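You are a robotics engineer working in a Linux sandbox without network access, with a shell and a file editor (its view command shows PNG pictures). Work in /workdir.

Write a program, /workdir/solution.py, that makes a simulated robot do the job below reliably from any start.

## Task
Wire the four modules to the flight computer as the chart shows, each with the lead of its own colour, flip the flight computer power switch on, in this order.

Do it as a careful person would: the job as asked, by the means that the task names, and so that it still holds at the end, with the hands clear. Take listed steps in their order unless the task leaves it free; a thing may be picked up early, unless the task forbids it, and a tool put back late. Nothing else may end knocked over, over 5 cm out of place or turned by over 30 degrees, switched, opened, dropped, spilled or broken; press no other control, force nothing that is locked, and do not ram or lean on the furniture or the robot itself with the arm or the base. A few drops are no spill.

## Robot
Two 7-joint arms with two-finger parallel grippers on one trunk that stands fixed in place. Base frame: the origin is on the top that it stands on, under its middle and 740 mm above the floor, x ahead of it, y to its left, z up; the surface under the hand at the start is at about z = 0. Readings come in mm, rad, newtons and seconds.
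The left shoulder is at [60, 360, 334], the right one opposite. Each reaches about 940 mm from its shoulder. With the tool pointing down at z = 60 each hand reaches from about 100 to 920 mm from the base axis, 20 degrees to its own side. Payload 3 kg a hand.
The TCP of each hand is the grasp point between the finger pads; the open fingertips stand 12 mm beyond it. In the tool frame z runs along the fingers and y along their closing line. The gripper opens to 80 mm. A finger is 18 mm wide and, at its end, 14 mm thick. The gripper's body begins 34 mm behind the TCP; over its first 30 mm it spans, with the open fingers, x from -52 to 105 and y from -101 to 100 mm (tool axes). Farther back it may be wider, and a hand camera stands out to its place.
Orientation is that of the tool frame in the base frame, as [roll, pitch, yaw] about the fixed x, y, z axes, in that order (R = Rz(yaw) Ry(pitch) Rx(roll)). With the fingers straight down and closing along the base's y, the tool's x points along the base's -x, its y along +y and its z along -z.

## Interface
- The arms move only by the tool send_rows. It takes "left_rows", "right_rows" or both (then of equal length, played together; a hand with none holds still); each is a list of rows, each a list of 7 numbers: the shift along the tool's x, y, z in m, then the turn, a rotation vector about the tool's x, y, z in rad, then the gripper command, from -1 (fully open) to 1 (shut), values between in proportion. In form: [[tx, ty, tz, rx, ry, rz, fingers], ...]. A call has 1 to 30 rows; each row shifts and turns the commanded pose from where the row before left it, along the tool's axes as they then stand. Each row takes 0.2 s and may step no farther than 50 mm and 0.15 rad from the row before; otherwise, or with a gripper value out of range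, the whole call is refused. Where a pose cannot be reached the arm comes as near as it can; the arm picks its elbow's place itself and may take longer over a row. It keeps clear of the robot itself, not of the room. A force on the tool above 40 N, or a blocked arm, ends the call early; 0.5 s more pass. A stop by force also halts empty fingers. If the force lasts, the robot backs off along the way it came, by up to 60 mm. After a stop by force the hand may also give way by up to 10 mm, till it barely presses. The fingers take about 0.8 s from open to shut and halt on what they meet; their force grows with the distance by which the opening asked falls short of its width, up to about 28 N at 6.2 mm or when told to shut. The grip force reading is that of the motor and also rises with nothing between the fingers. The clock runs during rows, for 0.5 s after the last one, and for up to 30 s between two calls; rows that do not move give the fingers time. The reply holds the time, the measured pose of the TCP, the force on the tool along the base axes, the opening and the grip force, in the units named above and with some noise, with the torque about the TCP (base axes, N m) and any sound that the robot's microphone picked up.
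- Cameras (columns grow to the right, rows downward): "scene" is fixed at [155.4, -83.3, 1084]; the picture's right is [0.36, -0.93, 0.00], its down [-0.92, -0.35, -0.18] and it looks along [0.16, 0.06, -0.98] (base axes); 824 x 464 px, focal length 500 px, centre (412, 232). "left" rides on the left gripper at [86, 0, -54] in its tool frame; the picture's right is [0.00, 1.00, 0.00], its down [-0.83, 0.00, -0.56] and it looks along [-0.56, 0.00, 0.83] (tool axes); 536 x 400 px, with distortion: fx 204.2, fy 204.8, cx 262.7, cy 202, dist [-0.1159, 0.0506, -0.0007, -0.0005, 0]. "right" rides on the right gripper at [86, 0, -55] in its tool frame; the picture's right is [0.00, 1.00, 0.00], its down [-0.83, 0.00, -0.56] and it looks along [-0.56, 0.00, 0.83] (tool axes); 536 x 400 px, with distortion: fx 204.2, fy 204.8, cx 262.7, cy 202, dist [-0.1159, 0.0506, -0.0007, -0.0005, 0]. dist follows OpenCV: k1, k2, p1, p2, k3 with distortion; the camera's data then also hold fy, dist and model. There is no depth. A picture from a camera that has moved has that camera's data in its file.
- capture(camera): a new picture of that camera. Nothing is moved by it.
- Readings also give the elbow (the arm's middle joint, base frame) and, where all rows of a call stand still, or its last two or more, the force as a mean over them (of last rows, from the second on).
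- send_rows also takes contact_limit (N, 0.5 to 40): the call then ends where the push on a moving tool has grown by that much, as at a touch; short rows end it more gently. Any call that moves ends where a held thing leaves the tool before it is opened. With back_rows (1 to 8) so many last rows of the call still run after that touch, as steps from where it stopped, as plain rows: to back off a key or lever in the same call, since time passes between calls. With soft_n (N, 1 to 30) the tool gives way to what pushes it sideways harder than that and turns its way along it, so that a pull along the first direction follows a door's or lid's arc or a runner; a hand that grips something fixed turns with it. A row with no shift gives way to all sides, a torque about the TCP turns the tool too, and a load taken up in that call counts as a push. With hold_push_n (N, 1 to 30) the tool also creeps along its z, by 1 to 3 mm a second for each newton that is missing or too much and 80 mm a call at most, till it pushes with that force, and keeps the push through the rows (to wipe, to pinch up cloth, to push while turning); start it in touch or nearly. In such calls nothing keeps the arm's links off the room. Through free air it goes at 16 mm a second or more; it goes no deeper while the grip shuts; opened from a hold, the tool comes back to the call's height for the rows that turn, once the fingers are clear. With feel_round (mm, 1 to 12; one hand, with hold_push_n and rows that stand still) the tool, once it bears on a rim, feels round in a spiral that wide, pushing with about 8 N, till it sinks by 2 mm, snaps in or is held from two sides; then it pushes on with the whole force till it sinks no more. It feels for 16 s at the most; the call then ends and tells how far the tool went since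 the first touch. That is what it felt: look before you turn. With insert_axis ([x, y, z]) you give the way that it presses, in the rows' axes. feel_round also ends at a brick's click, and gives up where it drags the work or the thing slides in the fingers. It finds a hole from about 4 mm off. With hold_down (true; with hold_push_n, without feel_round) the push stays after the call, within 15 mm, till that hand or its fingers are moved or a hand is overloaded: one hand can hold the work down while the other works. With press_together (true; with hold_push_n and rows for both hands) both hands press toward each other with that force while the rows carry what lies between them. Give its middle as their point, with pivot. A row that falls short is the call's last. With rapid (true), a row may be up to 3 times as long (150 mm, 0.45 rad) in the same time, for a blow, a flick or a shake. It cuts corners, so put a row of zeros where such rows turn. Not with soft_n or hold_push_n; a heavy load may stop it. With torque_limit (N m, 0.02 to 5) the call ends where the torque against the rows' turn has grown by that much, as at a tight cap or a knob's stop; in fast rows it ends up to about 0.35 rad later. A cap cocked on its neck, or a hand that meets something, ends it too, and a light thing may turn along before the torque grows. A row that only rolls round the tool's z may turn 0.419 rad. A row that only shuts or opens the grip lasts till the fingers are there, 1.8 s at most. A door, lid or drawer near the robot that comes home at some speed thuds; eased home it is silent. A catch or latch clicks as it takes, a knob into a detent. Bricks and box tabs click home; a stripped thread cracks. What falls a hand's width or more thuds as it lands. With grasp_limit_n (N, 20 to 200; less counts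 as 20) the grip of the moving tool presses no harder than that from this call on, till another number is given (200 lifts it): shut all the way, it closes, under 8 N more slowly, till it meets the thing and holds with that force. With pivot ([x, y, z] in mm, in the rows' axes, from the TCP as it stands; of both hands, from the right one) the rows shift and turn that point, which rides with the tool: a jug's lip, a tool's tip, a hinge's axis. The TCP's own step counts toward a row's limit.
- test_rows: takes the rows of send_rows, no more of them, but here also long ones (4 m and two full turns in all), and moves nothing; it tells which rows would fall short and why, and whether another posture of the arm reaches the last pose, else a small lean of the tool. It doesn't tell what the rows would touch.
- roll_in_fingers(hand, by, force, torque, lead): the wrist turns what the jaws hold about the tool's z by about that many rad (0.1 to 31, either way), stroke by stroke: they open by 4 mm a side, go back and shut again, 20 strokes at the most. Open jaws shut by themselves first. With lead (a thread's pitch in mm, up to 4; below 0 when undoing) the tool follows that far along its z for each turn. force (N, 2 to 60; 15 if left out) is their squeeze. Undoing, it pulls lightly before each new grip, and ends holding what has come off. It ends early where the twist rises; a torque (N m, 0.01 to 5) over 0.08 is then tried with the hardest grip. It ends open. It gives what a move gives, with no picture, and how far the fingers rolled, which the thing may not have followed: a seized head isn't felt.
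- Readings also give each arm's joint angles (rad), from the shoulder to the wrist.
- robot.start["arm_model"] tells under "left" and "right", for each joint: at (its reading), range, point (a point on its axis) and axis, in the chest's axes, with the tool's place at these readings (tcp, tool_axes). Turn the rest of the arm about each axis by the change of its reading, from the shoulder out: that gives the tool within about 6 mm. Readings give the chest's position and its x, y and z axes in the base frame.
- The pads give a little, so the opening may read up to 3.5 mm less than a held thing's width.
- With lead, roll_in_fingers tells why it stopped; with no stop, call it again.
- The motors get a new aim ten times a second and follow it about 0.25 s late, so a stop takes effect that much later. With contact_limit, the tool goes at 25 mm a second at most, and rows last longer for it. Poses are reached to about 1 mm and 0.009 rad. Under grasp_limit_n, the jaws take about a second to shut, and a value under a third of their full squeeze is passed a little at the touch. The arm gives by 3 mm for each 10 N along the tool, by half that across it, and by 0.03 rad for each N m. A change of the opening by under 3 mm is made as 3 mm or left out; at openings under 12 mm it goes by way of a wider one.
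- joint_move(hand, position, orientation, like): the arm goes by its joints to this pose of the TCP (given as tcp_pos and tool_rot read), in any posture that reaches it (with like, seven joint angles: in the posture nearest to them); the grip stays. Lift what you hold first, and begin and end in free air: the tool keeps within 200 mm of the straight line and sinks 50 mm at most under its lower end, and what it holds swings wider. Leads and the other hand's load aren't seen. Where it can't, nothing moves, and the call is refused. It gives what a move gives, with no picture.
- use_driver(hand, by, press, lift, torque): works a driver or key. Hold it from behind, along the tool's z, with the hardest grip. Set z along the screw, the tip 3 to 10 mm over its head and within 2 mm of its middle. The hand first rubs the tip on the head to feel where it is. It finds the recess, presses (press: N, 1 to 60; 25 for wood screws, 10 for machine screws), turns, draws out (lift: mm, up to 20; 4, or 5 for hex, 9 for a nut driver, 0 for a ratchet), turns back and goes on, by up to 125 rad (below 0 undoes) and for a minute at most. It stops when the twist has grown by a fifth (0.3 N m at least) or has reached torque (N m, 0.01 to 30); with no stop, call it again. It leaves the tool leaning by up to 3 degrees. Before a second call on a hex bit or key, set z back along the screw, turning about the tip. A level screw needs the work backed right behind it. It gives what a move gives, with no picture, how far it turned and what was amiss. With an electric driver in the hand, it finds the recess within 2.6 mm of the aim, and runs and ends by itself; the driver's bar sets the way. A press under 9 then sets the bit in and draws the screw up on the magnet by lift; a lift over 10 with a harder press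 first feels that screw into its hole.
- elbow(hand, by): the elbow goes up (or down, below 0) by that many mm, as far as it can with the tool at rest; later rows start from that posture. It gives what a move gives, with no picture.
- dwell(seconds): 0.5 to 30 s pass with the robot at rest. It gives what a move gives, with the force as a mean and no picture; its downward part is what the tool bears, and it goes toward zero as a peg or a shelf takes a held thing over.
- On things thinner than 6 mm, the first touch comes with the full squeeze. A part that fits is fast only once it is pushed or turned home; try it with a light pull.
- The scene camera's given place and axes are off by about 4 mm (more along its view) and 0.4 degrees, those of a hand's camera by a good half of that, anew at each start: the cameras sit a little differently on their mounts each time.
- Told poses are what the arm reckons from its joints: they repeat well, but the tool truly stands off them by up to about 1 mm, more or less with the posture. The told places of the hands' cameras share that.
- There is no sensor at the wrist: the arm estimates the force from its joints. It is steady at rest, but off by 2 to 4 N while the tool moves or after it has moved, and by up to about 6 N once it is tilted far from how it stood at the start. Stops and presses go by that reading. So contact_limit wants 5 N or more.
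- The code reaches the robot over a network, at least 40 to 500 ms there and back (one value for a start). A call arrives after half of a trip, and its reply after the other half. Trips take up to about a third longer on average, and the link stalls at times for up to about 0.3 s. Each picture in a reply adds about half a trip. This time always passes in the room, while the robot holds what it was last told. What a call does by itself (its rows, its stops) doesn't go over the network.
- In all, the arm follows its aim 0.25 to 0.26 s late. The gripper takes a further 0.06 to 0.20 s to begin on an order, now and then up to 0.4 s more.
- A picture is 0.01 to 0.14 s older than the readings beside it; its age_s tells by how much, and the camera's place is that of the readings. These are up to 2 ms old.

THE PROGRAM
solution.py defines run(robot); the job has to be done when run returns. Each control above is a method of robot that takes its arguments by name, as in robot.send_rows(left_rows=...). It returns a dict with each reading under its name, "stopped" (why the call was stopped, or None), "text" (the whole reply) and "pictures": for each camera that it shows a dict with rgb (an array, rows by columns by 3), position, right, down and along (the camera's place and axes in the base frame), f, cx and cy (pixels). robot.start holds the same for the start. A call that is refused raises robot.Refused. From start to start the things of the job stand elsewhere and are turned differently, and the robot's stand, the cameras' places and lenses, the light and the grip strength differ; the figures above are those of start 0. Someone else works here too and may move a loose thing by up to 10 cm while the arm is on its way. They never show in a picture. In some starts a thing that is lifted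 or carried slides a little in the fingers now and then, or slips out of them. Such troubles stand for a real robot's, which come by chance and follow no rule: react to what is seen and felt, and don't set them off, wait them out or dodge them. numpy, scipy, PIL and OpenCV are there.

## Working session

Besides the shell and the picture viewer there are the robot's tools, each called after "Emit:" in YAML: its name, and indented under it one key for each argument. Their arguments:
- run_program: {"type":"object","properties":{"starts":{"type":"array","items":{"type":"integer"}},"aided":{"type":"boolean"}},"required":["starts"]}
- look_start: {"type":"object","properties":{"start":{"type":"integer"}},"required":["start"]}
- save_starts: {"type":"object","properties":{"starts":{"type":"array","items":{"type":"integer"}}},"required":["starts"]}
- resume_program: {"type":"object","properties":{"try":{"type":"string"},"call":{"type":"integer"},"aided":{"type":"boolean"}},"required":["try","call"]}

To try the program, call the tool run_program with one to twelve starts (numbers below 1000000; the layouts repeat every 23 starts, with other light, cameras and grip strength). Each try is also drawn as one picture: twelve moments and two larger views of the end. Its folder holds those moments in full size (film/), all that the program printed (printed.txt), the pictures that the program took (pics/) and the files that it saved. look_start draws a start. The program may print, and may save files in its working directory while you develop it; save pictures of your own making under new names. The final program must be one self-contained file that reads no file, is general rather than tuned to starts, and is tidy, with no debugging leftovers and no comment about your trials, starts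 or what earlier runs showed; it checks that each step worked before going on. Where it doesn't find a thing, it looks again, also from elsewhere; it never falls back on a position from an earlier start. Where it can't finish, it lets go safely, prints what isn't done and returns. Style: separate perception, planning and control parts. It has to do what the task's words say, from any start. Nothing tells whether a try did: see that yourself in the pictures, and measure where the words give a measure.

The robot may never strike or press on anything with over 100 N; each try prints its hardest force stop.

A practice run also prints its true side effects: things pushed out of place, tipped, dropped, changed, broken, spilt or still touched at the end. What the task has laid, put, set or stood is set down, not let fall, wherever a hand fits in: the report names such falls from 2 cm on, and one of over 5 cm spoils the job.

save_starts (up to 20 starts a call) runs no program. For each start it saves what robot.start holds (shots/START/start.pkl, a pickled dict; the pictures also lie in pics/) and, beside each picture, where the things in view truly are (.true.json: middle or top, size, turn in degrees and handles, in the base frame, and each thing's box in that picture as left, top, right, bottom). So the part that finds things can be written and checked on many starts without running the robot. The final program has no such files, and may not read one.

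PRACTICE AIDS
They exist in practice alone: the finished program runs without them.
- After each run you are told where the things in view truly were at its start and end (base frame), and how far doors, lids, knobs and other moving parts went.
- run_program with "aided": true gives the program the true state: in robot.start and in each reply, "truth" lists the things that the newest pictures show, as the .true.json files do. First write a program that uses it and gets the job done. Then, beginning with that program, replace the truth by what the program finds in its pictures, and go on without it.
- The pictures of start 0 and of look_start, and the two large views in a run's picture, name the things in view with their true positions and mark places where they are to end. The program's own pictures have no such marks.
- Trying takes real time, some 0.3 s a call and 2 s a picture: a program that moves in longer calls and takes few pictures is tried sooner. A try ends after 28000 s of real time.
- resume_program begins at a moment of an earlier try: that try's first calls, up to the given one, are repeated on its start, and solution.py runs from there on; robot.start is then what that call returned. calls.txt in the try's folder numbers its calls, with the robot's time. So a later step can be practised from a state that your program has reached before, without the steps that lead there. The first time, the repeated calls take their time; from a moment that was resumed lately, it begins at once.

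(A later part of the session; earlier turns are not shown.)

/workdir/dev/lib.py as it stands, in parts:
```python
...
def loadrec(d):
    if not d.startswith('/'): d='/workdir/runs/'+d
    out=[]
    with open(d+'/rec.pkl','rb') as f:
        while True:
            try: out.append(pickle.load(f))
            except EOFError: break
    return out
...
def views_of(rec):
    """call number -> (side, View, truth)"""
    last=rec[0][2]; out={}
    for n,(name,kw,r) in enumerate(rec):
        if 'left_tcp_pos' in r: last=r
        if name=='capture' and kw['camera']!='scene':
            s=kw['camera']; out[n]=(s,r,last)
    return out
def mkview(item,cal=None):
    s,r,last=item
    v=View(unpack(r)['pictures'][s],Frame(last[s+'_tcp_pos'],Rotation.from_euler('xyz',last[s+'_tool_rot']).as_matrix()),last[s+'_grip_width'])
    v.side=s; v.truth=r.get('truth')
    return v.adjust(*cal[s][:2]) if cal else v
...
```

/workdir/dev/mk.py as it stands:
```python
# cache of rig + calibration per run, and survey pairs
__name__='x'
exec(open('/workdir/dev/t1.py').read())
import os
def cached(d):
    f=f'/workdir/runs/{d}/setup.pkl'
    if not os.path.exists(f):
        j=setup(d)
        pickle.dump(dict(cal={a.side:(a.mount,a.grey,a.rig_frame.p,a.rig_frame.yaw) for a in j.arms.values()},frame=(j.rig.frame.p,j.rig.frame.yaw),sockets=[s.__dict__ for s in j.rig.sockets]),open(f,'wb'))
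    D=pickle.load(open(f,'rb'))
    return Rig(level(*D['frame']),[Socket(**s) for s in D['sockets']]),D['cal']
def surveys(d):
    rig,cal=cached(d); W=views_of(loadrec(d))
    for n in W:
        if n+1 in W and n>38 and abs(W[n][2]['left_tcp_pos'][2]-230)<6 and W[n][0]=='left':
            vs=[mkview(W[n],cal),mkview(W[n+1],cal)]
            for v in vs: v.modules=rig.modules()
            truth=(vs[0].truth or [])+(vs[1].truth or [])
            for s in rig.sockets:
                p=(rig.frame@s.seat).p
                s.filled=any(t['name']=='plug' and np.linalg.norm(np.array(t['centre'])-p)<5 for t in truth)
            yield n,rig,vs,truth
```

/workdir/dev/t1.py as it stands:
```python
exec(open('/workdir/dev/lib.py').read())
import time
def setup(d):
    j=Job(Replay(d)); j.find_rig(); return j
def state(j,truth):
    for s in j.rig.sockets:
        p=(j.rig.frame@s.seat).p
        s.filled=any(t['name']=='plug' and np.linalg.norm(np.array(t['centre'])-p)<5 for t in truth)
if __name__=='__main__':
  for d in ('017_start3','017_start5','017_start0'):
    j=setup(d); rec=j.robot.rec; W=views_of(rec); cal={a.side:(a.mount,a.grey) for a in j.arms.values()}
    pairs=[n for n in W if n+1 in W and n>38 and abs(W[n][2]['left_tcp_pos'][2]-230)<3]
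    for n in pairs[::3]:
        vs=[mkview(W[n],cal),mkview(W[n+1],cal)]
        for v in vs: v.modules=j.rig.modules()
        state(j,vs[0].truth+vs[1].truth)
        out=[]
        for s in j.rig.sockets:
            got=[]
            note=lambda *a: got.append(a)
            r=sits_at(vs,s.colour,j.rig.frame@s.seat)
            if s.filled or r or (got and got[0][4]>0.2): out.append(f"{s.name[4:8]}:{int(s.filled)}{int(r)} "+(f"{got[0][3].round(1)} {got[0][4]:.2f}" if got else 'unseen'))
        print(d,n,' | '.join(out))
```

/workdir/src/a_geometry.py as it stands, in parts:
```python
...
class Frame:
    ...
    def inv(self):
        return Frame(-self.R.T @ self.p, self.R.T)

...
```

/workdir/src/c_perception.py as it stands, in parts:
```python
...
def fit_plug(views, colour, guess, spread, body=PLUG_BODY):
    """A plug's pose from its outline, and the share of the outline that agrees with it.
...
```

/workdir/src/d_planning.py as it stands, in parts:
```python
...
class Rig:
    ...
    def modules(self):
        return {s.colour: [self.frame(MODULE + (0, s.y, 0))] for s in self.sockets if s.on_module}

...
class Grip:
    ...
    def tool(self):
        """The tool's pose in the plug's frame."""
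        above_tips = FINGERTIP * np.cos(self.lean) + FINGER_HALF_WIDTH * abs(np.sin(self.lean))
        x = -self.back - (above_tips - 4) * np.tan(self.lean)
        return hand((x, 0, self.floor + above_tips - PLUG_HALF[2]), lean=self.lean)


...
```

```bash
cd /workdir && cat src/e_control.py src/x_debug.py; cat dev/edit.py; ls dev runs
```

```text
# =============================================================================================
# Control
# =============================================================================================

PULL_LIMIT = 10.0       # N; about what pulls a plug out
TOUCH_LIMIT = 12.0      # N; clear of the noise in the force


class Setback(Exception):
    """A step did not work."""


class Arm:
    """One arm with its hand and camera."""

    def __init__(self, robot, side):
        self.robot, self.side = robot, side
        self.sign = 1 if side == 'left' else -1
        self.reply = robot.start
        self.upright = list(self.reading('joint angles'))
        self.aside = hand((340, 560 * self.sign, 300))      # where it waits, out of the other's way
        self.command = FULL_OPENING
        self.taken_at = None                                # the pose at which it took what it holds
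        self.opening = FULL_OPENING                         # the opening with which it lets that go
        self.mount, self.grey, self.rig_frame = np.zeros(6), None, None

    def reading(self, name):
        return self.reply[f'{self.side}_{name}']

    @property
    def pose(self):
        return Frame(self.reading('tcp_pos'), Rotation.from_euler('xyz', self.reading('tool_rot')).as_matrix())

    @property
    def width(self):
        return self.reading('grip_width')

    @property
    def twisted(self):
        return np.abs(np.array(self.reading('joint angles'))[[2, 4]]).max() > 0.8

    def heard(self, sound):
        return any(line.startswith('heard') and sound in line for line in self.reply['text'].splitlines())

    def is_at(self, pose):
        off = pose.inv @ self.pose
        return np.linalg.norm(off.p) < 5 and Rotation.from_matrix(off.R).magnitude() < 0.06

    def rows(self, poses, step=45.0, turn=0.13):
        """Rows that lead in straight lines from the present pose through these."""
        rows, last = [], self.pose
        for pose in poses:
            rotation = Rotation.from_matrix(last.R.T @ pose.R).as_rotvec()
            count = int(max(np.linalg.norm(pose.p - last.p) / step, np.linalg.norm(rotation) / turn)) + 1
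            for k in range(count):
                axes = last.R @ Rotation.from_rotvec(rotation * k / count).as_matrix()
                shift = axes.T @ (pose.p - last.p) / count / 1000
                rows.append([*map(float, shift), *map(float, rotation / count), 1 - 2 * self.command / FULL_OPENING])
            last = pose
        return rows

    def play(self, *poses, step=45.0, **options):
        """Send the hand through these poses; tells whether that went without a stop."""
        rows = self.rows(poses, step)
        for first in range(0, len(rows), 30):
            self.reply = self.robot.send_rows(**{f'{self.side}_rows': rows[first:first + 30]}, **options)
            if self.reply['stopped'] or 'out of reach' in self.reply['text']:
                return False
        return True

    def move(self, *poses, **options):
        """Go through these poses, and make up for the error of a long way; tells whether the last was reached."""
        goal = poses[-1]
        return self.play(*poses, **options) and (self.is_at(goal) or self.play(goal, **options) and self.is_at(goal))

    def go(self, *poses, **options):
        if not self.move(*poses, **options):
            raise Setback(f'the {self.side} arm was stopped on its way')

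    def settle(self, pose, tolerance=0.4):
        """Come to a pose nearby as exactly as the joints allow."""
        for _ in range(3):
            off = self.pose.inv @ pose
            twist = np.r_[off.p, Rotation.from_matrix(off.R).as_rotvec()]
            if np.abs(twist[:3]).max() < tolerance:
                break
            self.play(self.pose.nudged(0.8 * twist))

    def reaches(self, poses):
        reply = self.robot.test_rows(**{f'{self.side}_rows': self.rows(poses, 1000.0, 1.5)})
        return 'fall short' not in reply['text']

    def untwist(self, pose):
        """Go to a pose in free air by the joints, into the posture nearest to that of the start."""
        angles = Rotation.from_matrix(pose.R).as_euler('xyz')
        with suppress(self.robot.Refused):
            self.reply = self.robot.joint_move(hand=self.side, position=pose.p.tolist(),
                                               orientation=angles.tolist(), like=self.upright)

    def travel(self, pose):
        """Go to a pose in free air, by the joints if the straight way is barred."""
        if not self.move(pose):
            self.untwist(pose)
        if not self.is_at(pose):
            raise Setback(f'the {self.side} arm found no way')

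    def rise(self):
        """Come up from the table; outward first, if the arm is folded too tightly for that."""
        high, low = approach(self.pose)
        if self.pose.p[2] < 120 and not self.move(self.pose.at_height(low.p[2]), low, high):
            self.move(high.at_height(self.pose.p[2]), high, contact_limit=TOUCH_LIMIT)

    def fingers(self, opening):
        self.command = opening
        self.play(self.pose)

    def take(self, widths, opening):
        """Shut the fingers on a thing that is about so wide, and that is to be let go with this opening."""
        self.taken_at, self.opening = self.pose, opening
        self.fingers(0)
        if not widths[0] < self.width < widths[1]:
            raise Setback('the fingers did not close on the lead alone')

    def release(self):
        """Open the fingers and lift them off."""
        self.taken_at = None
        self.fingers(self.opening)
        self.play(self.pose.shifted((0, 0, 30)), step=15)

    def put_down(self, place, above=1.5):
        """Bring what the hand holds to this place and heading, lower it as it was taken, and release it."""
        turned = level((*place.p[:2], self.pose.p[2]), place.yaw - self.taken_at.yaw) @ Frame(R=self.taken_at.R)
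        if self.width > 1:
            self.move(turned, step=20, contact_limit=PULL_LIMIT)
            self.play(self.pose.at_height(self.taken_at.p[2] + above), step=4, contact_limit=TOUCH_LIMIT)
        self.release()

    def look(self, rig=None):
        view = View(self.robot.capture(camera=self.side)['pictures'][self.side], self.pose, self.width)
        if self.grey is None:
            self.grey = table_grey(view)
        if rig:
            view.modules = rig.modules()
        return view.adjust(self.mount, self.grey)


class Job:
    MOST_MOVES = 60
    MOVES_IN_TURN = 12      # after so many on one lead, the others get their turn

    def __init__(self, robot):
        self.robot = robot
        self.arms = {1: Arm(robot, 'left'), -1: Arm(robot, 'right')}
        self.rig = None
        self.switched_on = False

    # --------------------------------------------------------------------------- both arms

    def move_both(self, pose_for):
        """Bring each arm to its pose in free air, together where that works."""
        poses = {arm: pose_for(arm) for arm in self.arms.values()}
        rows = [arm.rows([pose]) for arm, pose in poses.items()]
        count = max(map(len, rows))
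        if count <= 30:
            left, right = (r + [[0.0] * 6 + r[-1][6:]] * (count - len(r)) for r in rows)
            reply = self.robot.send_rows(left_rows=left, right_rows=right)
            for arm in poses:
                arm.reply = reply
        for arm, pose in poses.items():
            if not arm.is_at(pose):
                arm.travel(pose)

    def look_down(self, frame, x, y, z=230.0, lean=-0.15):
        """A picture by each hand, from y to its own side of the frame."""
        for arm in self.arms.values():
            arm.command = FULL_OPENING
        self.move_both(lambda arm: frame @ hand((x, y * arm.sign, z), lean=lean))
        return [arm.look(self.rig) for arm in self.arms.values()]

    def park(self):
        """Set down whatever is held, and bring both hands up and aside."""
        for arm in self.arms.values():
            if arm.taken_at is not None:
                in_place = self.rig.clears([arm.pose.at_height(arm.taken_at.p[2])], arm.opening)
                arm.put_down(arm.pose if in_place else lift_path(self.rig, arm.pose)[-1])
            arm.rise()
        with suppress(Setback):
            if not all(arm.is_at(arm.aside) for arm in self.arms.values()):
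                self.move_both(lambda arm: arm.aside)
        for arm in self.arms.values():
            if arm.twisted or not arm.is_at(arm.aside):
                arm.untwist(arm.aside)

    def nearer_arm(self, point):
        return self.arms[1 if point[1] > 0 else -1]

    # ------------------------------------------------------------------ the rig and the chart

    def find_rig(self):
        self.move_both(lambda arm: arm.pose.at_height(max(arm.pose.p[2], 400)))
        self.move_both(lambda arm: hand((400, 220 * arm.sign, 400)))
        for x, y in ((400, 190), (450, 260), (340, 150), (450, 380)):
            frame = find_computer(self.look_down(Frame(), x, y))
            if frame is not None:
                break
        else:
            raise Setback('the flight computer was not found')
        self.park()
        modules, ports = {}, None
        for arm in self.arms.values():
            self.calibrate_arm(arm, frame)
            modules.update(self.find_modules(arm))
            ports = ports or self.read_chart(arm)
            self.park()
        if len(modules) < len(COLOURS) or ports is None:
            raise Setback('a module was not found' if ports else 'the chart could not be read')
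        sockets = [Socket(f'the {colour} module', colour, y, True) for colour, y in modules.items()]
        sockets += [Socket(f'port {PORTS[k]}', colour, PORT_Y[k], False) for colour, k in ports.items()]
        frames = [arm.rig_frame for arm in self.arms.values()]
        self.rig = Rig(level(np.mean([f.p for f in frames], 0), np.mean([f.yaw for f in frames])), sockets)

    def calibrate_arm(self, arm, frame):
        """Fit the arm's camera and the rig's frame, as this arm finds it, to the port labels."""
        s, views = arm.sign, []
        poses = [hand((-30, 90 * s, 150)), hand((-25, 10 * s, 125), -0.7 * s), hand((0, 0, 150), lean=-0.4),
                 hand((-25, -10 * s, 125), 0.7 * s), hand((-30, -90 * s, 150)), hand((-45, 0, 115), lean=0.12)]
        for rise in (0, 35):
            for pose in poses:
                arm.travel(frame @ pose.shifted((0, 0, rise)))
                views.append(arm.look())
            found = calibrate(views, frame, arm.grey)
            if found:
                arm.mount, arm.rig_frame = found
                note('calibrated', arm.side, arm.mount[:3], np.degrees(arm.mount[3:]), arm.rig_frame.p, np.degrees(arm.rig_frame.yaw))
                return
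        raise Setback('the port labels could not be made out')

    def find_modules(self, arm):
        """The places of the modules on this arm's side."""
        modules = {}
        for y in (250, 180, 330):
            arm.travel(arm.rig_frame @ hand((-50, y * arm.sign, 140)))
            seen = find_modules([arm.look()], arm.rig_frame)
            modules = {**{colour: place for colour, place in seen.items() if place * arm.sign > 0}, **modules}
            if len(modules) >= len(COLOURS) / 2:
                break
        return modules

    def read_chart(self, arm):
        for x, y, z in ((0, 0, 410), (-40, 60, 380), (-20, -60, 440)):
            arm.travel(arm.rig_frame @ hand((x, y * arm.sign, z), lean=0.3))
            ports = read_chart(arm.look(), arm.rig_frame)
            if ports:
                return ports
        return None

    # ------------------------------------------------------------------------ the leads

    def check_sockets(self):
        """Look whether each plug that was put in is still home: from close by where in doubt, and once all are in."""
        views, last = self.look_down(self.rig.frame, -55, 200), not self.rig.unwired()
        doubted = [socket for socket in self.rig.sockets
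                   if socket.filled and (last or not sits_at(views, socket.colour, self.rig.frame @ socket.seat, 4))]
        for arm in self.arms.values() if doubted else []:
            self.park()
            for socket in sorted(doubted, key=lambda socket: -arm.sign * socket.y):
                if self.nearer_arm(self.rig.frame(socket.seat.p)) is arm:
                    socket.filled = self.is_home(arm, socket)
        if doubted:
            self.park()
        return views

    def is_home(self, arm, socket):
        seat = arm.rig_frame @ socket.seat
        for pose in (hand((-5, 0, 120), lean=-0.3), hand((-20, 0, 85))):
            arm.travel(seat @ pose)
            if sits_at([arm.look(self.rig)], socket.colour, seat, 2.5):
                return True
        return False

    def trace(self, colours, views, doubts):
        """Map the table and trace these leads, with more pictures until all of them show."""
        frame = self.rig.frame
        further = [(-165, 220, 240, -0.35), (-60, 420, 200), (-60, 140, 170)]
        for count, place in enumerate(further):
            views = views + self.look_down(frame, *place)
            table = TableMap(views, self.rig.solids(), (30, frame.p[0] + 110), frame.p[1] + (-620, 620))
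            leads = {colour: table.lead(colour, self.rig.seats(colour)) for colour in colours}
            if count >= doubts and all(lead and lead.whole for lead in leads.values()):
                break
        for colour, lead in leads.items(): note('lead', colour, lead and (len(lead.cable) * 5, lead.whole, [p and (p.pose.p[:2].round().tolist(), round(np.degrees(p.pose.yaw)), round(float(p.quality), 2), p.on_side) for p in lead.plugs]))
        if leads[colours[0]] is None:
            raise Setback(f'the {colours[0]} lead was not found')
        return table, {colour: lead for colour, lead in leads.items() if lead}

    def look_close(self, arm, near):
        """A map of the table round a point, from where the hand stands."""
        return TableMap([arm.look(self.rig)], self.rig.solids(), *(near[:2, None] + (-70, 70)))

    def pick(self, arm, colour, expected, grip):
        """Look at the plug twice on the way down and take it; gives its pose in the tool's frame."""
        arm.command = grip.opening
        arm.go(*approach(expected @ grip.tool))
        table = self.look_close(arm, expected.p)
        room = Room(table, self.rig, colour)
        seen = [plug.level for plug in table.plugs(colour) if np.linalg.norm(plug.pose.p - expected.p) < 25]
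        if not seen or not room.suits(seen[0], grip):
            raise Setback('the plug does not lie free where it was seen')
        arm.go((seen[0] @ grip.tool).shifted((0, 0, 30)), contact_limit=TOUCH_LIMIT)
        plug = measure_plug(table.views + [arm.look(self.rig)], colour, seen[0])
        note('pick', plug.pose.p, np.degrees(Rotation.from_matrix(plug.pose.R).as_euler('xyz')), plug.quality, plug.on_side)
        if plug.quality < 0.5 or plug.on_side:
            raise Setback('the plug does not lie flat')
        tool = plug.level @ grip.tool
        arm.go(tool.shifted((0, 0, 13)), contact_limit=TOUCH_LIMIT)
        arm.settle(tool.shifted((0, 0, 13)), 0.7)
        arm.go(tool, step=3, contact_limit=TOUCH_LIMIT)
        arm.settle(tool)
        held = Frame(arm.pose.inv(plug.level.p) * (1, 0, 1), grip.tool.inv.R)
        arm.take(grip.widths, grip.opening)
        return held

    def carry(self, arm, grip, tools):
        arm.go(*tools, step=20, contact_limit=PULL_LIMIT)
        if not grip.widths[0] < arm.width < grip.widths[1]:
            raise Setback('the plug slipped from the fingers')

    def insert(self, arm, socket, grip, held):
        """Line the held plug up with its socket and push it home; tells whether it snapped in."""
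        view = arm.look(self.rig)
        pose, quality = fit_plug([view], socket.colour, view.tool @ held, grip.play)
        slid = (view.tool @ held).inv @ pose
        note('held', slid.p, np.degrees(Rotation.from_matrix(slid.R).as_rotvec()), quality, arm.width)
        if quality < 0.3 or np.linalg.norm(slid.p) > 5:
            return False
        ahead, stand_off = arm.rig_frame.R[:, 0], arm.pose
        home = arm.rig_frame @ socket.seat @ pose.inv @ view.tool
        before = home.shifted(-15 * ahead)
        arm.go(before.shifted((0, 0, 6) - 12 * ahead), before, step=15, contact_limit=TOUCH_LIMIT)
        arm.settle(before, 0.3)
        if self.push_home(arm, home, ahead):
            return True
        arm.play(arm.pose.shifted(-25 * ahead), step=4)
        self.carry(arm, grip, [stand_off])
        return False

    @staticmethod
    def push_home(arm, home, ahead):
        """Push; failing that, feel for the mouth; failing that, rock the plug, which may have tipped in the fingers."""
        axis = (home.R.T @ ahead).tolist()
        arm.play(home.shifted(8 * ahead), step=2, contact_limit=22)
        note('push', arm.heard('snap'), (arm.pose.p - home.p).round(1))
        if not arm.heard('snap'):
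            arm.play(*[arm.pose] * 10, hold_push_n=22, feel_round=4, insert_axis=axis)
            note('feel', arm.heard('snap'), (arm.pose.p - home.p).round(1))
        up = 1 if arm.pose.p[2] < home.p[2] else -1
        for rise in (3 * up, 6 * up, -3 * up, -6 * up):
            if not arm.heard('snap'):
                goal = home.shifted((arm.pose.p - home.p) @ ahead * ahead + (0, 0, rise))
                arm.play(goal, goal, goal, step=1, hold_push_n=20, insert_axis=axis)
                note('rock', arm.heard('snap'), (arm.pose.p - home.p).round(1))
        return arm.heard('snap')

    def do_carry(self, arm, move):
        held = self.pick(arm, move.colour, move.start, move.grip)
        if move.socket:
            self.carry(arm, move.grip, carry_path(self.rig, arm.pose, move.socket.y))
            if self.insert(arm, move.socket, move.grip, held):
                move.socket.filled = True
                return arm.release()
        else:
            self.carry(arm, move.grip, lift_path(self.rig, arm.pose))
        arm.put_down(move.spot @ move.grip.tool)

    def do_drag(self, arm, move):
        arm.command = PINCH_OPENING
        arm.go(*approach(move.start))
        table = self.look_close(arm, move.start.p)
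        cable = move.start.inv(np.insert(table.places(table.tints[move.colour] > 1), 2, 0, axis=1))
        cable = cable[(np.abs(cable[:, :2]) < (6, 12)).all(1)]
        if len(cable) < 5:
            raise Setback('the cable is no longer where it was seen')
        aside = np.median(cable[:, 1])
        pinch = move.start @ Frame((0, aside - np.clip(aside, -PINCH_PLAY, PINCH_PLAY), 0))
        arm.go(pinch.shifted((0, 0, 20)), contact_limit=TOUCH_LIMIT)
        arm.go(pinch.shifted((0, 0, 3)), step=4, contact_limit=TOUCH_LIMIT)
        arm.settle(pinch, 0.4)
        note('pinch', arm.pose.p[2])
        arm.take((1.0, 6.5), PINCH_RELEASE)
        arm.move(pinch.at_height(DRAG_Z), move.end, step=15, contact_limit=PULL_LIMIT)
        arm.put_down(arm.pose, above=6)

    def wire(self):
        """Look, make the best move and look again, until all plugs are seen to be home."""
        done, turns, doubts = [], dict.fromkeys(COLOURS, 0), 0
        for count in itertools.count():
            try:
                views = self.check_sockets()
                if not self.rig.unwired() or count == self.MOST_MOVES:
                    return
                colours = sorted(self.rig.unwired(), key=lambda colour: turns[colour] // self.MOVES_IN_TURN)
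                turns[colours[0]] += 1
                table, leads = self.trace(colours, views, doubts // 2)
                self.park()
                moves = plan_moves(table, self.rig, leads, done)
                move = next((move for move in moves[:30] if self.arms[move.sign].reaches(move.tools)), None)
                if move is None:
                    raise Setback(f'the {colours[0]} lead is out of reach')
                note('MOVE', move.colour, self.arms[move.sign].side, round(move.cost), move.start.p[:2].round(), round(np.degrees(move.start.yaw)), *((move.socket.name if move.socket else move.spot.p[:2].round(), move.grip.back, move.grip.lean) if isinstance(move, Carry) else ('drag', move.end.p[:2].round())))
                turns[colours[0]] -= move.colour != colours[0]
                done.append(move)
                (self.do_carry if isinstance(move, Carry) else self.do_drag)(self.arms[move.sign], move)
                doubts = 0
            except Setback as setback:
                note('SETBACK', setback)
                if count >= self.MOST_MOVES:
                    raise
                doubts += 1
            self.park()

    # ----------------------------------------------------------------------- the switch

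    def find_switch(self, arm):
        arm.command = FULL_OPENING
        for height in (175, 210):
            views = []
            for pose in (hand((20, 0, height), -0.5), hand((20, -140, height), 0.5), hand((50, -70, height), lean=-0.3)):
                arm.travel(arm.rig_frame @ pose)
                views.append(arm.look())
            cap = find_switch(views, arm.rig_frame)
            note('switch', cap)
            if cap is not None:
                return cap
        raise Setback('the power switch was not found')

    def switch_on(self):
        """Tip the lever over with the shut fingers, and see that it stays there."""
        self.park()
        arm = self.nearer_arm(self.rig.frame(COMPUTER_TOP[1].mean(0)))
        cap = self.find_switch(arm)
        for farther in (0, 2, 4):
            if cap[0] < SWITCH_PIVOT_X:
                arm.command = 0
                start = arm.rig_frame @ hand(cap + (-24, 0, 7))
                arm.go(start.at_height(140), start.at_height(105))
                arm.go(start, step=8, contact_limit=TOUCH_LIMIT)
                arm.play(start.shifted(arm.rig_frame.R[:, 0] * (25 + farther)), step=3, contact_limit=20)
                note('pushed', arm.rig_frame.inv(arm.pose.p), arm.heard('click'))
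                arm.move(start, start.at_height(150))
                cap = self.find_switch(arm)
        self.switched_on = cap[0] > SWITCH_PIVOT_X

    def report(self):
        if self.rig is None:
            print('Not done: no lead is wired.')
        for socket in self.rig.sockets if self.rig else []:
            if not socket.filled:
                print(f'Not done: the {socket.colour} lead is not in {socket.name}.')
        print('Done: all leads are wired and the power is on.' if self.switched_on else 'Not done: the power is not on.')


def run(robot):
    job = Job(robot)
    try:
        job.find_rig()
        job.wire()
        if not job.rig.unwired():
            job.switch_on()
    except (Setback, robot.Refused) as reason:
        print(f'Stopped: {reason}.')
    job.park()
    job.report()


import pickle, time, traceback
np.set_printoptions(precision=2, suppress=True, linewidth=170)
_CAP, _N = 2300, [0]
def note(*a):
    if a[0] == 'survey':
        return
    a = [round(float(x), 2) if isinstance(x, (float, np.floating)) else x for x in a]
    with open('log.txt', 'a') as f: print('#%d' % _N[0], *a, file=f)
class _Rec:
    def __init__(s, robot):
        s._r, s.start, s.Refused = robot, robot.start, robot.Refused
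        s._keep('start', {}, robot.start)
    def _keep(s, name, kw, r):
        d = dict(r)
        if d.get('pictures'):
            d['pictures'] = {c: {k: (cv2.imencode('.png', np.ascontiguousarray(v))[1] if k == 'rgb' else v) for k, v in p.items()} for c, p in d['pictures'].items() if name != 'start'}
        with open('rec.pkl', 'ab') as f: pickle.dump((name, kw, d), f)
    def __getattr__(s, name):
        def call(**kw):
            _N[0] += 1
            try: r = getattr(s._r, name)(**kw)
            except s.Refused as e:
                s._keep(name, kw, {'refused': str(e)}); note('REFUSED', name, e); raise
            s._keep(name, kw, r)
            ex = [l[:260] for l in r['text'].split('\n') if not l.startswith(('left_', 'right_', 'chest', 'time_s', 'every row', 'stops so far', 'taken')) and 'joints allow' not in l]
            if ex: note('  .', name, r.get('time_s'), *ex)
            if (r.get('time_s') or 0) > _CAP: raise SystemExit('time cap')
            return r
        return call
_run = run
def run(robot):
    t = time.time()
    try: _run(_Rec(robot))
    except BaseException:
        note('CRASH', traceback.format_exc()); print('CRASH', traceback.format_exc()[-400:])
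    note('END', round(time.time() - t))
def edit(p,*pairs):
    p='/workdir/src/'+p; s=open(p).read()
    for a,b in pairs:
        if isinstance(a,tuple): a=s[s.index(a[0]):s.index(a[1],s.index(a[0]))] if a[1] else s[s.index(a[0]):]
        assert s.count(a)==1,(a,s.count(a)); s=s.replace(a,b)
    open(p,'w').write(s)
dev:
L.sh
Q.pkl
S.sh
ba.py
ba2.py
base.py
base2.py
c0.py
c1.py
c2.py
cam.py
col.py
edit.py
exp_push.py
h0.py
held.pkl
k1.py
k2.py
k3.py
kin.py
lib.py
m.py
mk.py
mont.py
moves.pkl
moves2.pkl
pics.py
q1.py
q2.py
q3.py
q5r.npy
r0.py
r1.py
r2.py
r3.py
r4.py
s1.py
show.py
sim.py
t1.py
t10.py
t11.py
t2.py
t3.py
t4.py
t5.py
t6.py
t7.py
t8.py
t9.py
tr.py
u1.py
u2.py
u3.py
u4.py
u5.py
u6.py
u7.py
u8.py
u9.py
w0.py
w1.py
w2.py
w3.py

runs:
002_start1
004_start0
005_start5
006_start0
007_start0
008_start0
009_start0
010_start0
011_start0
012_start0
013_start0
013_start1
013_start10
013_start11
013_start2
013_start3
013_start4
013_start5
013_start6
013_start7
013_start8
013_start9
014_start0
015_start0
016_start0
016_start2
016_start3
016_start5
017_start0
017_start2
017_start3
017_start5
018_start0
018_start1
018_start2
018_start3
018_start4
018_start5
018_start6
018_start7
019_start10
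019_start11
019_start12
019_start13
019_start14
019_start3
019_start4
019_start5
019_start6
019_start7
019_start8
019_start9
020_start12
020_start13
020_start18
020_start9
021_start10
021_start14
021_start15
021_start16
021_start17
021_start19
021_start20
021_start21
021_start22
021_start4
021_start6
021_start7
022_start30
022_start31
022_start32
022_start33
022_start34
022_start37
022_start38
022_start40
022_start42
022_start43
022_start44
022_start45
```

```bash
cd /workdir && cat dev/s1.py dev/lib.py dev/S.sh dev/L.sh; python3 dev/s1.py '022*' | head -40; for r in runs/022*; do echo $r; grep sits $r/log.txt | tail -8 | cut -c1-120; done | head -120
```

```text
exec(open('/workdir/dev/mk.py').read())
for d in [x.split('/')[-1] for g in sys.argv[1:] for x in sorted(glob.glob('/workdir/runs/'+g))]:
    try: rig,cal=cached(d)
    except BaseException: continue
    rec=loadrec(d); last={}; out=[]
    moves=[(int(l.split()[0][1:]),' '.join(l.split()[2:4])+(' D' if 'drag' in l else ' '+l.split(']')[1].split(maxsplit=1)[1][:10])) for l in open(f'/workdir/runs/{d}/log.txt') if ' MOVE ' in l]
    for n,(name,kw,r) in enumerate(rec):
        for t in r.get('truth') or []:
            if t['name']!='plug' or name!='capture': continue
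            for s in rig.sockets:
                if np.linalg.norm(np.array(t['centre'])-(rig.frame@s.seat).p)<6:
                    y=(t['yaw']+180)%180-90
                    if abs(y-last.get(s.name,0))>=3: out.append(f"{s.name[4:10]} {last.get(s.name,'new')}>{y:.0f} #{n} after {[m for k,m in moves if k<n][-1]}")
                    last[s.name]=round(y)
    print(d[2:],'; '.join(out))
import sys,pickle,glob,numpy as np,cv2
from PIL import Image
np.set_printoptions(precision=2,suppress=True,linewidth=170)
VERB=[False]
def note(*a):
    if VERB[0]: print('   ',*a)
for f in sorted(glob.glob('/workdir/src/[a-w]_*.py')): exec(compile(open(f).read(),f,'exec'))
def save(im,f='/workdir/v/a.png'): Image.fromarray(np.clip(im,0,255).astype(np.uint8)).save(f)
def mapimg(T,leads={},s=1):
    im=np.where(T.source[...,None]>=0,200+10*(T.source[...,None]%4),90)*np.ones(3)
    C={'red':(230,0,0),'yellow':(220,170,0),'green':(0,150,0),'blue':(0,60,230)}
    for c,m in T.masks.items(): im[m]=C[c]
    im=np.ascontiguousarray(im.astype(np.uint8))
    for c,l in leads.items():
        if l is None: continue
        cv2.polylines(im,[T.cells(l.cable).round().astype(np.int32)],False,(0,0,0),1)
        for p in l.plugs:
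            if p:
                cv2.polylines(im,[T.cells(p.pose(np.array([[-14,-10,0],[-14,10,0],[14,10,0],[26,0,0],[14,-10,0]]))).round().astype(np.int32)],True,(255,0,255) if p.on_side else (0,0,0),1)
    return im[::-1,::-1]
def grid(ims,cols):
    h=max(i.shape[0] for i in ims);w=max(i.shape[1] for i in ims)
    W=np.zeros((h*((len(ims)+cols-1)//cols),w*cols,3),np.uint8)
    for k,i in enumerate(ims): W[k//cols*h:k//cols*h+i.shape[0],k%cols*w:k%cols*w+i.shape[1]]=i
    return W
def loadrec(d):
    if not d.startswith('/'): d='/workdir/runs/'+d
    out=[]
    with open(d+'/rec.pkl','rb') as f:
        while True:
            try: out.append(pickle.load(f))
            except EOFError: break
    return out
def unpack(r):
    r=dict(r)
    if r.get('pictures'): r['pictures']={c:{**p,'rgb':cv2.imdecode(p['rgb'],1)} for c,p in r['pictures'].items()}
    return r
def views_of(rec):
    """call number -> (side, View, truth)"""
    last=rec[0][2]; out={}
    for n,(name,kw,r) in enumerate(rec):
        if 'left_tcp_pos' in r: last=r
        if name=='capture' and kw['camera']!='scene':
            s=kw['camera']; out[n]=(s,r,last)
    return out
def mkview(item,cal=None):
    s,r,last=item
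    v=View(unpack(r)['pictures'][s],Frame(last[s+'_tcp_pos'],Rotation.from_euler('xyz',last[s+'_tool_rot']).as_matrix()),last[s+'_grip_width'])
    v.side=s; v.truth=r.get('truth')
    return v.adjust(*cal[s][:2]) if cal else v
class Stop(BaseException): pass
class Replay:
    class Refused(Exception): pass
    def __init__(s,d,upto=10**9): s.rec=loadrec(d); s.n=0; s.start=s.rec[0][2]; s.upto=upto
    def __getattr__(s,name):
        def call(**kw):
            s.n+=1
            if s.n>=len(s.rec) or s.n>s.upto or s.rec[s.n][0]!=name: raise Stop((s.n,name))
            if 'refused' in s.rec[s.n][2]: raise s.Refused()
            return unpack(s.rec[s.n][2])
        return call
def lab(im,t):
    im=np.ascontiguousarray(np.clip(im,0,255).astype(np.uint8)); cv2.putText(im,str(t),(3,12),0,0.45,(255,0,255)); return im
#!/bin/sh
# one line per move
/workdir/dev/L.sh $1 400 | grep -vE " sits | calib| module (red|green|blue|yellow) | chart " | sed '/CRASH/,$d' | python3 -c "
import sys,re
out='';odd=''
for l in sys.stdin:
    l=l.strip(); w=l.split()
    if len(w)<2: continue
    k=w[1]; rest=' '.join(w[2:])
    rest=re.sub(r'\s+',' ',rest).replace('[ ','[').replace('. ',' ').replace('.]',']').replace('.0,',',').replace('.0]',']').replace('the ','').replace(' module','-m')
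    if k=='lead':
        f=('-' if 'None' in rest.split()[1] else '')+('!' if re.match(r'\w+ \(\d+, (np.)?False',rest) else '')+('s' if 'True)' in rest else '')
        if f: odd+=' '+rest[0]+f
    elif k=='MOVE':
        r=rest.split(); out+='\n'+w[0]+odd+' '+r[0][0]+r[1][0].upper()+' '+' '.join(r[2:]).replace(' 8.0 ',' ').replace('24.3 0.0','boot').replace('drag','D').replace('port ','').replace('] 0','] ') ; odd=''
    elif k=='pick':
        if float(rest.split('] ')[-1].split()[0])<0.7 or 'True' in rest: out+=' |pk '+rest.split('] ')[-1]
    elif k=='pinch':
        if abs(float(w[2])-13.2)>0.5: out+=' |pz '+rest
    elif k in('push','feel','rock'): out+=' |'+k[0]+('OK' if 'True' in rest else re.sub(r'^\w+ ','',rest))
    elif k=='held':
        if float(w[-2])<0.55 or abs(float(re.findall(r'-?[\d.]+',rest)[0]))>2.8: out+=' |held '+re.sub(r'(\.\d)\d',r'\1',rest)
    elif k=='.':
        if 'CONTACT' in rest and 'heard' not in rest: out+=' c'+w[0][1:]
        elif 'test_rows' in rest: out+=' t!'
        elif ('heard: snap' in rest or 'since first' in rest) and 'pop' not in rest: pass
        else: out+=' <'+w[0]+' '+' '.join(rest.split()[2:])[:${2:-50}]+'>'
    elif k=='SETBACK': out+=odd+' |SB'+w[0]+' '+rest[:32]; odd=''
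    elif k in('switch','pushed'): pass
    else: out+=' |'+w[0]+' '+k+' '+rest[:60]
print(out)
"
#!/bin/sh
# compact log
sed -e 's/stopped in row \([0-9]*\) (\([a-z]*\) hand): the force on the tool changed.*/CONTACT r\1 \2/' -e 's/np.float64(\([-0-9]*\.[0-9]\)[0-9]*)/\1/g' -e 's/array(//g' /workdir/runs/$1/log.txt | cut -c1-${2:-170}
2_start30  E 0>-3 #355 after green right D
2_start31 red mo 0>8 #294 after blue right D
2_start32 
2_start33 
2_start34 
2_start37 
2_start38 
2_start40 
2_start42 
2_start43 
2_start44 red mo 1>5 #320 after green right D;  E 0>-8 #320 after green right D
2_start45  C 0>6 #325 after yellow right D; blue m 0>-10 #325 after yellow right D; blue m -9>0 #560 after blue right the blue m
runs/022_start30
#1255 sits red [441.   1.  24.] [-0.54  0.96  0.18] 0.65
#1255 sits yellow [440. 129.  24.] [2.52 0.07 0.11] 0.46
#1268 sits red [440. 359.  24.] [1.27 0.29 0.05] 1.0
#1268 sits yellow [440. 239.  24.] [0.5  0.19 0.05] 0.52
#1268 sits green [ 441. -141.   24.] [-1.18 -0.02  0.02] 0.81
#1268 sits blue [ 441. -262.   24.] [-0.71  1.17 -0.1 ] 1.0
#1268 sits red [441.   1.  24.] [-1.    1.17  0.21] 0.61
#1268 sits yellow [440. 129.  24.] [2.48 0.5  0.06] 0.56
runs/022_start31
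#580 sits red [441. 310.  24.] [-1.03 -2.06  0.07] 0.96
#582 sits yellow [441. 190.  24.] [-0.07 -0.1   0.09] 0.67
#584 sits yellow [441.  80.  24.] [ 0.6  -0.99  0.21] 0.7
#586 sits blue [441.  16.  24.] [ 0.46 -0.12  0.14] 0.93
#590 sits blue [ 440. -311.   24.] [0.42 0.16 0.07] 0.85
#592 sits green [ 440. -191.   24.] [1.1  0.11 0.06] 1.0
#594 sits green [440. -81.  24.] [0.58 0.39 0.11] 0.59
#596 sits red [440. -49.  24.] [0.83 0.74 0.19] 0.63
runs/022_start32
#458 sits red [441. 410.  24.] [0.5  0.26 0.09] 0.85
#460 sits yellow [441. 290.  24.] [-0.76  0.17  0.08] 0.54
#462 sits yellow [441. 180.  24.] [ 1.27 -0.87  0.19] 0.63
#464 sits blue [441. 116.  24.] [0.45 0.3  0.09] 0.91
#466 sits red [441.  52.  24.] [0.91 0.69 0.17] 0.63
#468 sits green [441.  20.  24.] [ 0.36 -0.01  0.08] 0.7
#471 sits blue [ 440. -209.   23.] [0.4  0.17 0.07] 0.92
#473 sits green [440. -89.  23.] [0.55 0.11 0.05] 1.0
runs/022_start33
#495 sits red [441. 310.  24.] [ 0.31 -0.03  0.08] 0.96
#497 sits yellow [441. 190.  24.] [-0.13 -0.3   0.08] 0.48
#499 sits yellow [441.  80.  24.] [-0.29  0.62  0.15] 0.61
#501 sits blue [441.  16.  24.] [ 0.97 -0.44  0.16] 0.78
#504 sits blue [ 440. -309.   25.] [1.39 0.17 0.06] 1.0
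#506 sits green [ 440. -189.   25.] [ 1.35 -0.09  0.07] 1.0
#508 sits green [441. -80.  25.] [ 1.15 -0.23  0.1 ] 0.74
#510 sits red [441. -48.  25.] [ 1.42 -0.4   0.19] 0.48
runs/022_start34
#609 sits red [440. 310.  24.] [ 0.76 -0.44  0.08] 0.85
#611 sits yellow [440. 190.  24.] [-0.2   0.23  0.08] 0.54
#613 sits yellow [440.  80.  24.] [ 0.85 -1.01  0.21] 0.65
#615 sits blue [440.  16.  24.] [ 0.72 -0.1   0.15] 0.76
#618 sits blue [ 443. -311.   24.] [0.02 0.45 0.07] 0.85
#620 sits green [ 442. -190.   24.] [0.6  0.06 0.06] 0.92
#622 sits green [442. -80.  24.] [0.38 0.16 0.11] 0.78
#624 sits red [442. -48.  24.] [0.74 0.61 0.17] 0.63
runs/022_start37
#533 sits red [440. 310.  24.] [ 0.98 -0.09  0.08] 0.85
#535 sits yellow [440. 190.  24.] [ 0.3  -0.05  0.09] 0.54
#537 sits yellow [440.  80.  24.] [ 1.22 -1.09  0.21] 0.65
#539 sits blue [441.  16.  24.] [ 1.16 -0.08  0.16] 0.8
#543 sits blue [ 442. -311.   24.] [-0.04  0.3   0.08] 1.0
#545 sits green [ 441. -190.   24.] [ 0.9  -0.38  0.08] 0.96
#547 sits green [441. -80.  24.] [0.73 0.35 0.1 ] 0.74
#549 sits red [441. -48.  24.] [ 0.39 -0.15  0.2 ] 0.72
runs/022_start38
#482 sits red [441. 311.  24.] [ 0.16 -0.14  0.08] 0.81
#484 sits yellow [441. 191.  24.] [-0.39  0.28  0.08] 0.54
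#486 sits yellow [441.  81.  24.] [ 0.92 -0.97  0.19] 0.63
#488 sits blue [441.  17.  24.] [ 0.77 -0.48  0.18] 0.72
#491 sits blue [ 442. -311.   24.] [-1.31  0.24  0.06] 0.81
#493 sits green [ 441. -190.   24.] [-0.46 -0.77  0.06] 0.96
#495 sits green [440. -81.  24.] [0.17 0.73 0.12] 0.74
#497 sits red [440. -49.  24.] [0.17 0.   0.2 ] 0.61
runs/022_start40
#554 sits red [441. 209.  24.] [-0.07  0.14  0.08] 0.88
#556 sits yellow [441.  90.  24.] [ 0.25 -0.24  0.09] 0.58
#559 sits blue [ 439. -409.   24.] [1.31 0.03 0.08] 1.0
#561 sits green [ 439. -290.   24.] [0.88 0.31 0.1 ] 0.81
#563 sits green [ 440. -179.   24.] [1.19 0.27 0.18] 0.59
#565 sits red [ 440. -147.   24.] [1.2  0.71 0.19] 0.65
#567 sits blue [440. -83.  24.] [ 1.28 -0.22  0.17] 0.91
#569 sits yellow [440. -19.  24.] [ 0.5  -0.63  0.22] 0.78
runs/022_start42
#584 sits red [441. 260.  23.] [-0.23 -0.73  0.1 ] 0.69
#586 sits yellow [441. 140.  23.] [-0.1  -0.11  0.09] 0.46
#588 sits yellow [441.  30.  23.] [ 1.23 -1.93  0.14] 0.61
#591 sits blue [ 440. -359.   24.] [1.17 0.05 0.07] 0.96
#593 sits green [ 440. -239.   24.] [ 1.13 -0.07  0.07] 0.84
#595 sits green [ 440. -129.   24.] [0.73 0.12 0.11] 0.87
#597 sits red [440. -97.  24.] [1.15 0.5  0.15] 0.59
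#599 sits blue [440. -33.  24.] [-0.18 -0.62  0.12] 1.0
runs/022_start43
#513 sits red [440. 360.  24.] [ 0.39 -0.21  0.08] 0.88
#515 sits yellow [440. 240.  24.] [-0.69  0.21  0.08] 0.56
#517 sits yellow [441. 130.  24.] [ 0.85 -1.05  0.21] 0.67
#519 sits blue [441.  66.  24.] [ 0.82 -0.2   0.17] 0.78
#521 sits red [441.   2.  24.] [0.6  1.25 0.16] 0.63
#524 sits blue [ 441. -259.   24.] [0.41 0.32 0.07] 0.92
#526 sits green [ 441. -139.   24.] [ 1.27 -0.    0.06] 1.0
#528 sits green [441. -29.  24.] [0.78 0.17 0.12] 0.85
runs/022_start44
#563 sits red [440. 210.  23.] [ 0.43 -0.94  0.11] 0.88
#565 sits yellow [441.  91.  23.] [0.29 0.26 0.1 ] 0.58
#568 sits blue [ 440. -410.   24.] [1.01 0.1  0.08] 0.81
#570 sits green [ 440. -289.   24.] [1.69 0.25 0.06] 1.0
#572 sits green [ 440. -179.   24.] [ 1.06 -0.06  0.08] 0.72
#574 sits red [ 440. -147.   24.] [0.08 0.69 0.13] 0.59
#576 sits blue [440. -83.  24.] [ 1.01 -0.27  0.15] 0.89
#578 sits yellow [440. -19.  24.] [ 1.09 -1.04  0.21] 0.7
runs/022_start45
#564 sits red [440. 410.  23.] [ 0.36 -0.25  0.08] 1.0
#566 sits yellow [440. 290.  23.] [-0.18 -0.39  0.08] 0.46
#568 sits yellow [440. 180.  23.] [0.33 0.58 0.18] 0.65
#570 sits blue [440. 116.  23.] [ 0.39 -1.51  0.2 ] 0.76
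#572 sits red [440.  52.  23.] [0.81 0.53 0.17] 0.63
#574 sits green [440.  20.  23.] [0.67 0.46 0.08] 0.7
#577 sits blue [ 441. -211.   24.] [0.05 0.35 0.08] 0.88
#579 sits green [441. -90.  24.] [-0.43 -0.51  0.05] 0.96
```

```bash
cd /workdir && cat dev/mk.py; cat > dev/s2.py <<'EOF'
exec(open('/workdir/dev/mk.py').read())
import re
rows=[]
for d in [x.split('/')[-1] for g in sys.argv[1:] for x in sorted(glob.glob('/workdir/runs/'+g))]:
    try: rig,cal=cached(d)
    except BaseException as e: continue
    rec=loadrec(d); V=views_of(rec)
    L=[l for l in open(f'/workdir/runs/{d}/log.txt') if ' sits ' in l]
    from collections import Counter
    cnt=Counter(l.split()[0] for l in L)
    for l in L:
        n=int(l.split()[0][1:])
        if n not in V: continue
        v=mkview(V[n],cal)
        if v.tool.p[2]>160: continue
        v.modules=rig.modules()
        colour=l.split()[2]
        p=np.array([float(x) for x in re.findall(r'-?[\d.]+',l.split(colour)[1])[:3]])
        fr=cal[v.side][2]
        s=min(rig.sockets,key=lambda s:np.linalg.norm(fr(s.seat.p)-p))
        seat=fr@s.seat
        tr=[t for t in v.truth or [] if t['name']=='plug' and np.linalg.norm(np.array(t['centre'])-seat.p)<8]
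        if not tr: continue
        y=(tr[0]['yaw']+180)%180-90
        pose,q=fit_plug([v],colour,seat,(3,1,0.5,0.03,0.03,0.08))
        o=seat.inv@pose
        rows.append((d,n,s.name,y,np.array(tr[0]['centre']),o.p,np.degrees(o.yaw),q))
        if abs(y)>1.5 or abs(np.degrees(o.yaw))>2.5 or abs(o.p[1])>1.2: print(d,n,s.name,'true',round(y,1),np.array(tr[0]['centre']),'fit',o.p,round(np.degrees(o.yaw),1),round(q,2),flush=True)
pickle.dump(rows,open('/workdir/dev/skew.pkl','wb'))
N=[r for r in rows if abs(r[3])<=1.5]
print(len(N),'normal: yaw',np.percentile([r[6] for r in N],[0,5,50,95,100]),'y',np.percentile([r[5][1] for r in N],[0,5,50,95,100]),'x',np.percentile([r[5][0] for r in N],[0,5,50,95,100]))
EOF
time python3 dev/s2.py '021*' '022*'
```

```text
# cache of rig + calibration per run, and survey pairs
__name__='x'
exec(open('/workdir/dev/t1.py').read())
import os
def cached(d):
    f=f'/workdir/runs/{d}/setup.pkl'
    if not os.path.exists(f):
        j=setup(d)
        pickle.dump(dict(cal={a.side:(a.mount,a.grey,a.rig_frame.p,a.rig_frame.yaw) for a in j.arms.values()},frame=(j.rig.frame.p,j.rig.frame.yaw),sockets=[s.__dict__ for s in j.rig.sockets]),open(f,'wb'))
    D=pickle.load(open(f,'rb'))
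    return Rig(level(*D['frame']),[Socket(**s) for s in D['sockets']]),D['cal']
def surveys(d):
    rig,cal=cached(d); W=views_of(loadrec(d))
    for n in W:
        if n+1 in W and n>38 and abs(W[n][2]['left_tcp_pos'][2]-230)<6 and W[n][0]=='left':
            vs=[mkview(W[n],cal),mkview(W[n+1],cal)]
            for v in vs: v.modules=rig.modules()
            truth=(vs[0].truth or [])+(vs[1].truth or [])
            for s in rig.sockets:
                p=(rig.frame@s.seat).p
                s.filled=any(t['name']=='plug' and np.linalg.norm(np.array(t['centre'])-p)<5 for t in truth)
            yield n,rig,vs,truthTraceback (most recent call last):
  File "/workdir/dev/s2.py", line 20, in <module>
    s=min(rig.sockets,key=lambda s:np.linalg.norm(fr(s.seat.p)-p))
  File "/workdir/dev/s2.py", line 20, in <lambda>
    s=min(rig.sockets,key=lambda s:np.linalg.norm(fr(s.seat.p)-p))
                                                  ~~^^^^^^^^^^
TypeError: 'numpy.ndarray' object is not callable

real	0m1.724s
user	0m1.777s
sys	0m0.159s
```

```bash
cd /workdir && sed -i 's/fr=cal\[v.side\]\[2\]/fr=level(*cal[v.side][2:])/' dev/s2.py && time python3 dev/s2.py '021*' '022*'
```

```text
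021_start10 483 port A true 0.0 [440.  80.  24.] fit [ 1.12 -1.24  0.2 ] -1.5 0.61
021_start10 492 port F true 2.0 [440. -80.  25.] fit [ 0.86 -0.04  0.1 ] 1.5 0.65
021_start16 484 port A true 0.0 [440.  80.  24.] fit [1.11 0.44 0.18] 2.6 0.59
021_start19 649 port A true 0.0 [440.  30.  24.] fit [1.09 0.47 0.18] 3.0 0.57
021_start22 634 port C true 11.0 [438. 112.  24.] fit [-1.13 -2.25  0.16] 12.5 0.73
021_start22 636 port C true 11.0 [438. 112.  24.] fit [-0.71 -2.35  0.26] 13.0 0.71
021_start22 638 port E true -2.0 [439.  53.  25.] fit [ 0.79 -0.53  0.17] -0.1 0.57
021_start4 420 port E true -3.0 [439.  53.  25.] fit [-0.4  -0.08  0.16] -3.3 0.48
021_start6 472 port F true 0.0 [440. -80.  25.] fit [0.73 0.08 0.09] -2.5 0.72
021_start6 474 port E true -2.0 [440. -47.  24.] fit [0.28 0.03 0.19] -3.2 0.72
022_start31 580 the red module true 8.0 [439. 307.  24.] fit [-1.03 -2.06  0.07] 8.4 0.96
022_start31 584 port A true 0.0 [440.  80.  24.] fit [ 0.6  -0.99  0.21] -2.6 0.7
022_start38 493 the green module true 0.0 [ 440. -190.   24.] fit [-0.46 -0.77  0.06] 3.6 0.96
022_start42 584 the red module true 3.0 [440. 259.  24.] fit [-0.23 -0.73  0.1 ] 2.6 0.69
022_start42 588 port A true 0.0 [440.  30.  24.] fit [ 1.23 -1.93  0.14] -1.5 0.61
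022_start42 595 port F true 0.0 [ 440. -130.   25.] fit [0.73 0.12 0.11] -2.8 0.87
022_start42 599 port C true 2.0 [440. -35.  23.] fit [-0.18 -0.62  0.12] 0.5 1.0
022_start43 521 port E true -1.0 [440.   2.  25.] fit [0.6  1.25 0.16] 0.6 0.63
022_start44 563 the red module true 5.0 [440. 209.  24.] fit [ 0.43 -0.94  0.11] 2.7 0.88
022_start44 574 port E true -8.0 [ 439. -146.   24.] fit [0.08 0.69 0.13] -7.6 0.59
022_start45 474 port C true 5.0 [440. 114.  24.] fit [ 0.32 -1.73  0.2 ] 4.1 0.8
022_start45 481 the blue module true -9.0 [ 439. -207.   24.] fit [-1.12  2.9   0.05] -9.7 0.86
022_start45 483 the blue module true -9.0 [ 439. -207.   24.] fit [-1.17  2.86  0.03] -10.6 1.0
022_start45 568 port A true 0.0 [440. 180.  24.] fit [0.33 0.58 0.18] 2.8 0.65
022_start45 570 port C true 5.0 [440. 114.  24.] fit [ 0.39 -1.51  0.2 ] 4.8 0.76
155 normal: yaw [-2.81 -2.02 -0.28  1.99  3.58] y [-1.93 -1.02  0.04  0.73  1.25] x [-1.31 -0.3   0.73  1.36  1.75]
real	1m0.037s
user	0m58.314s
sys	0m2.652s
```

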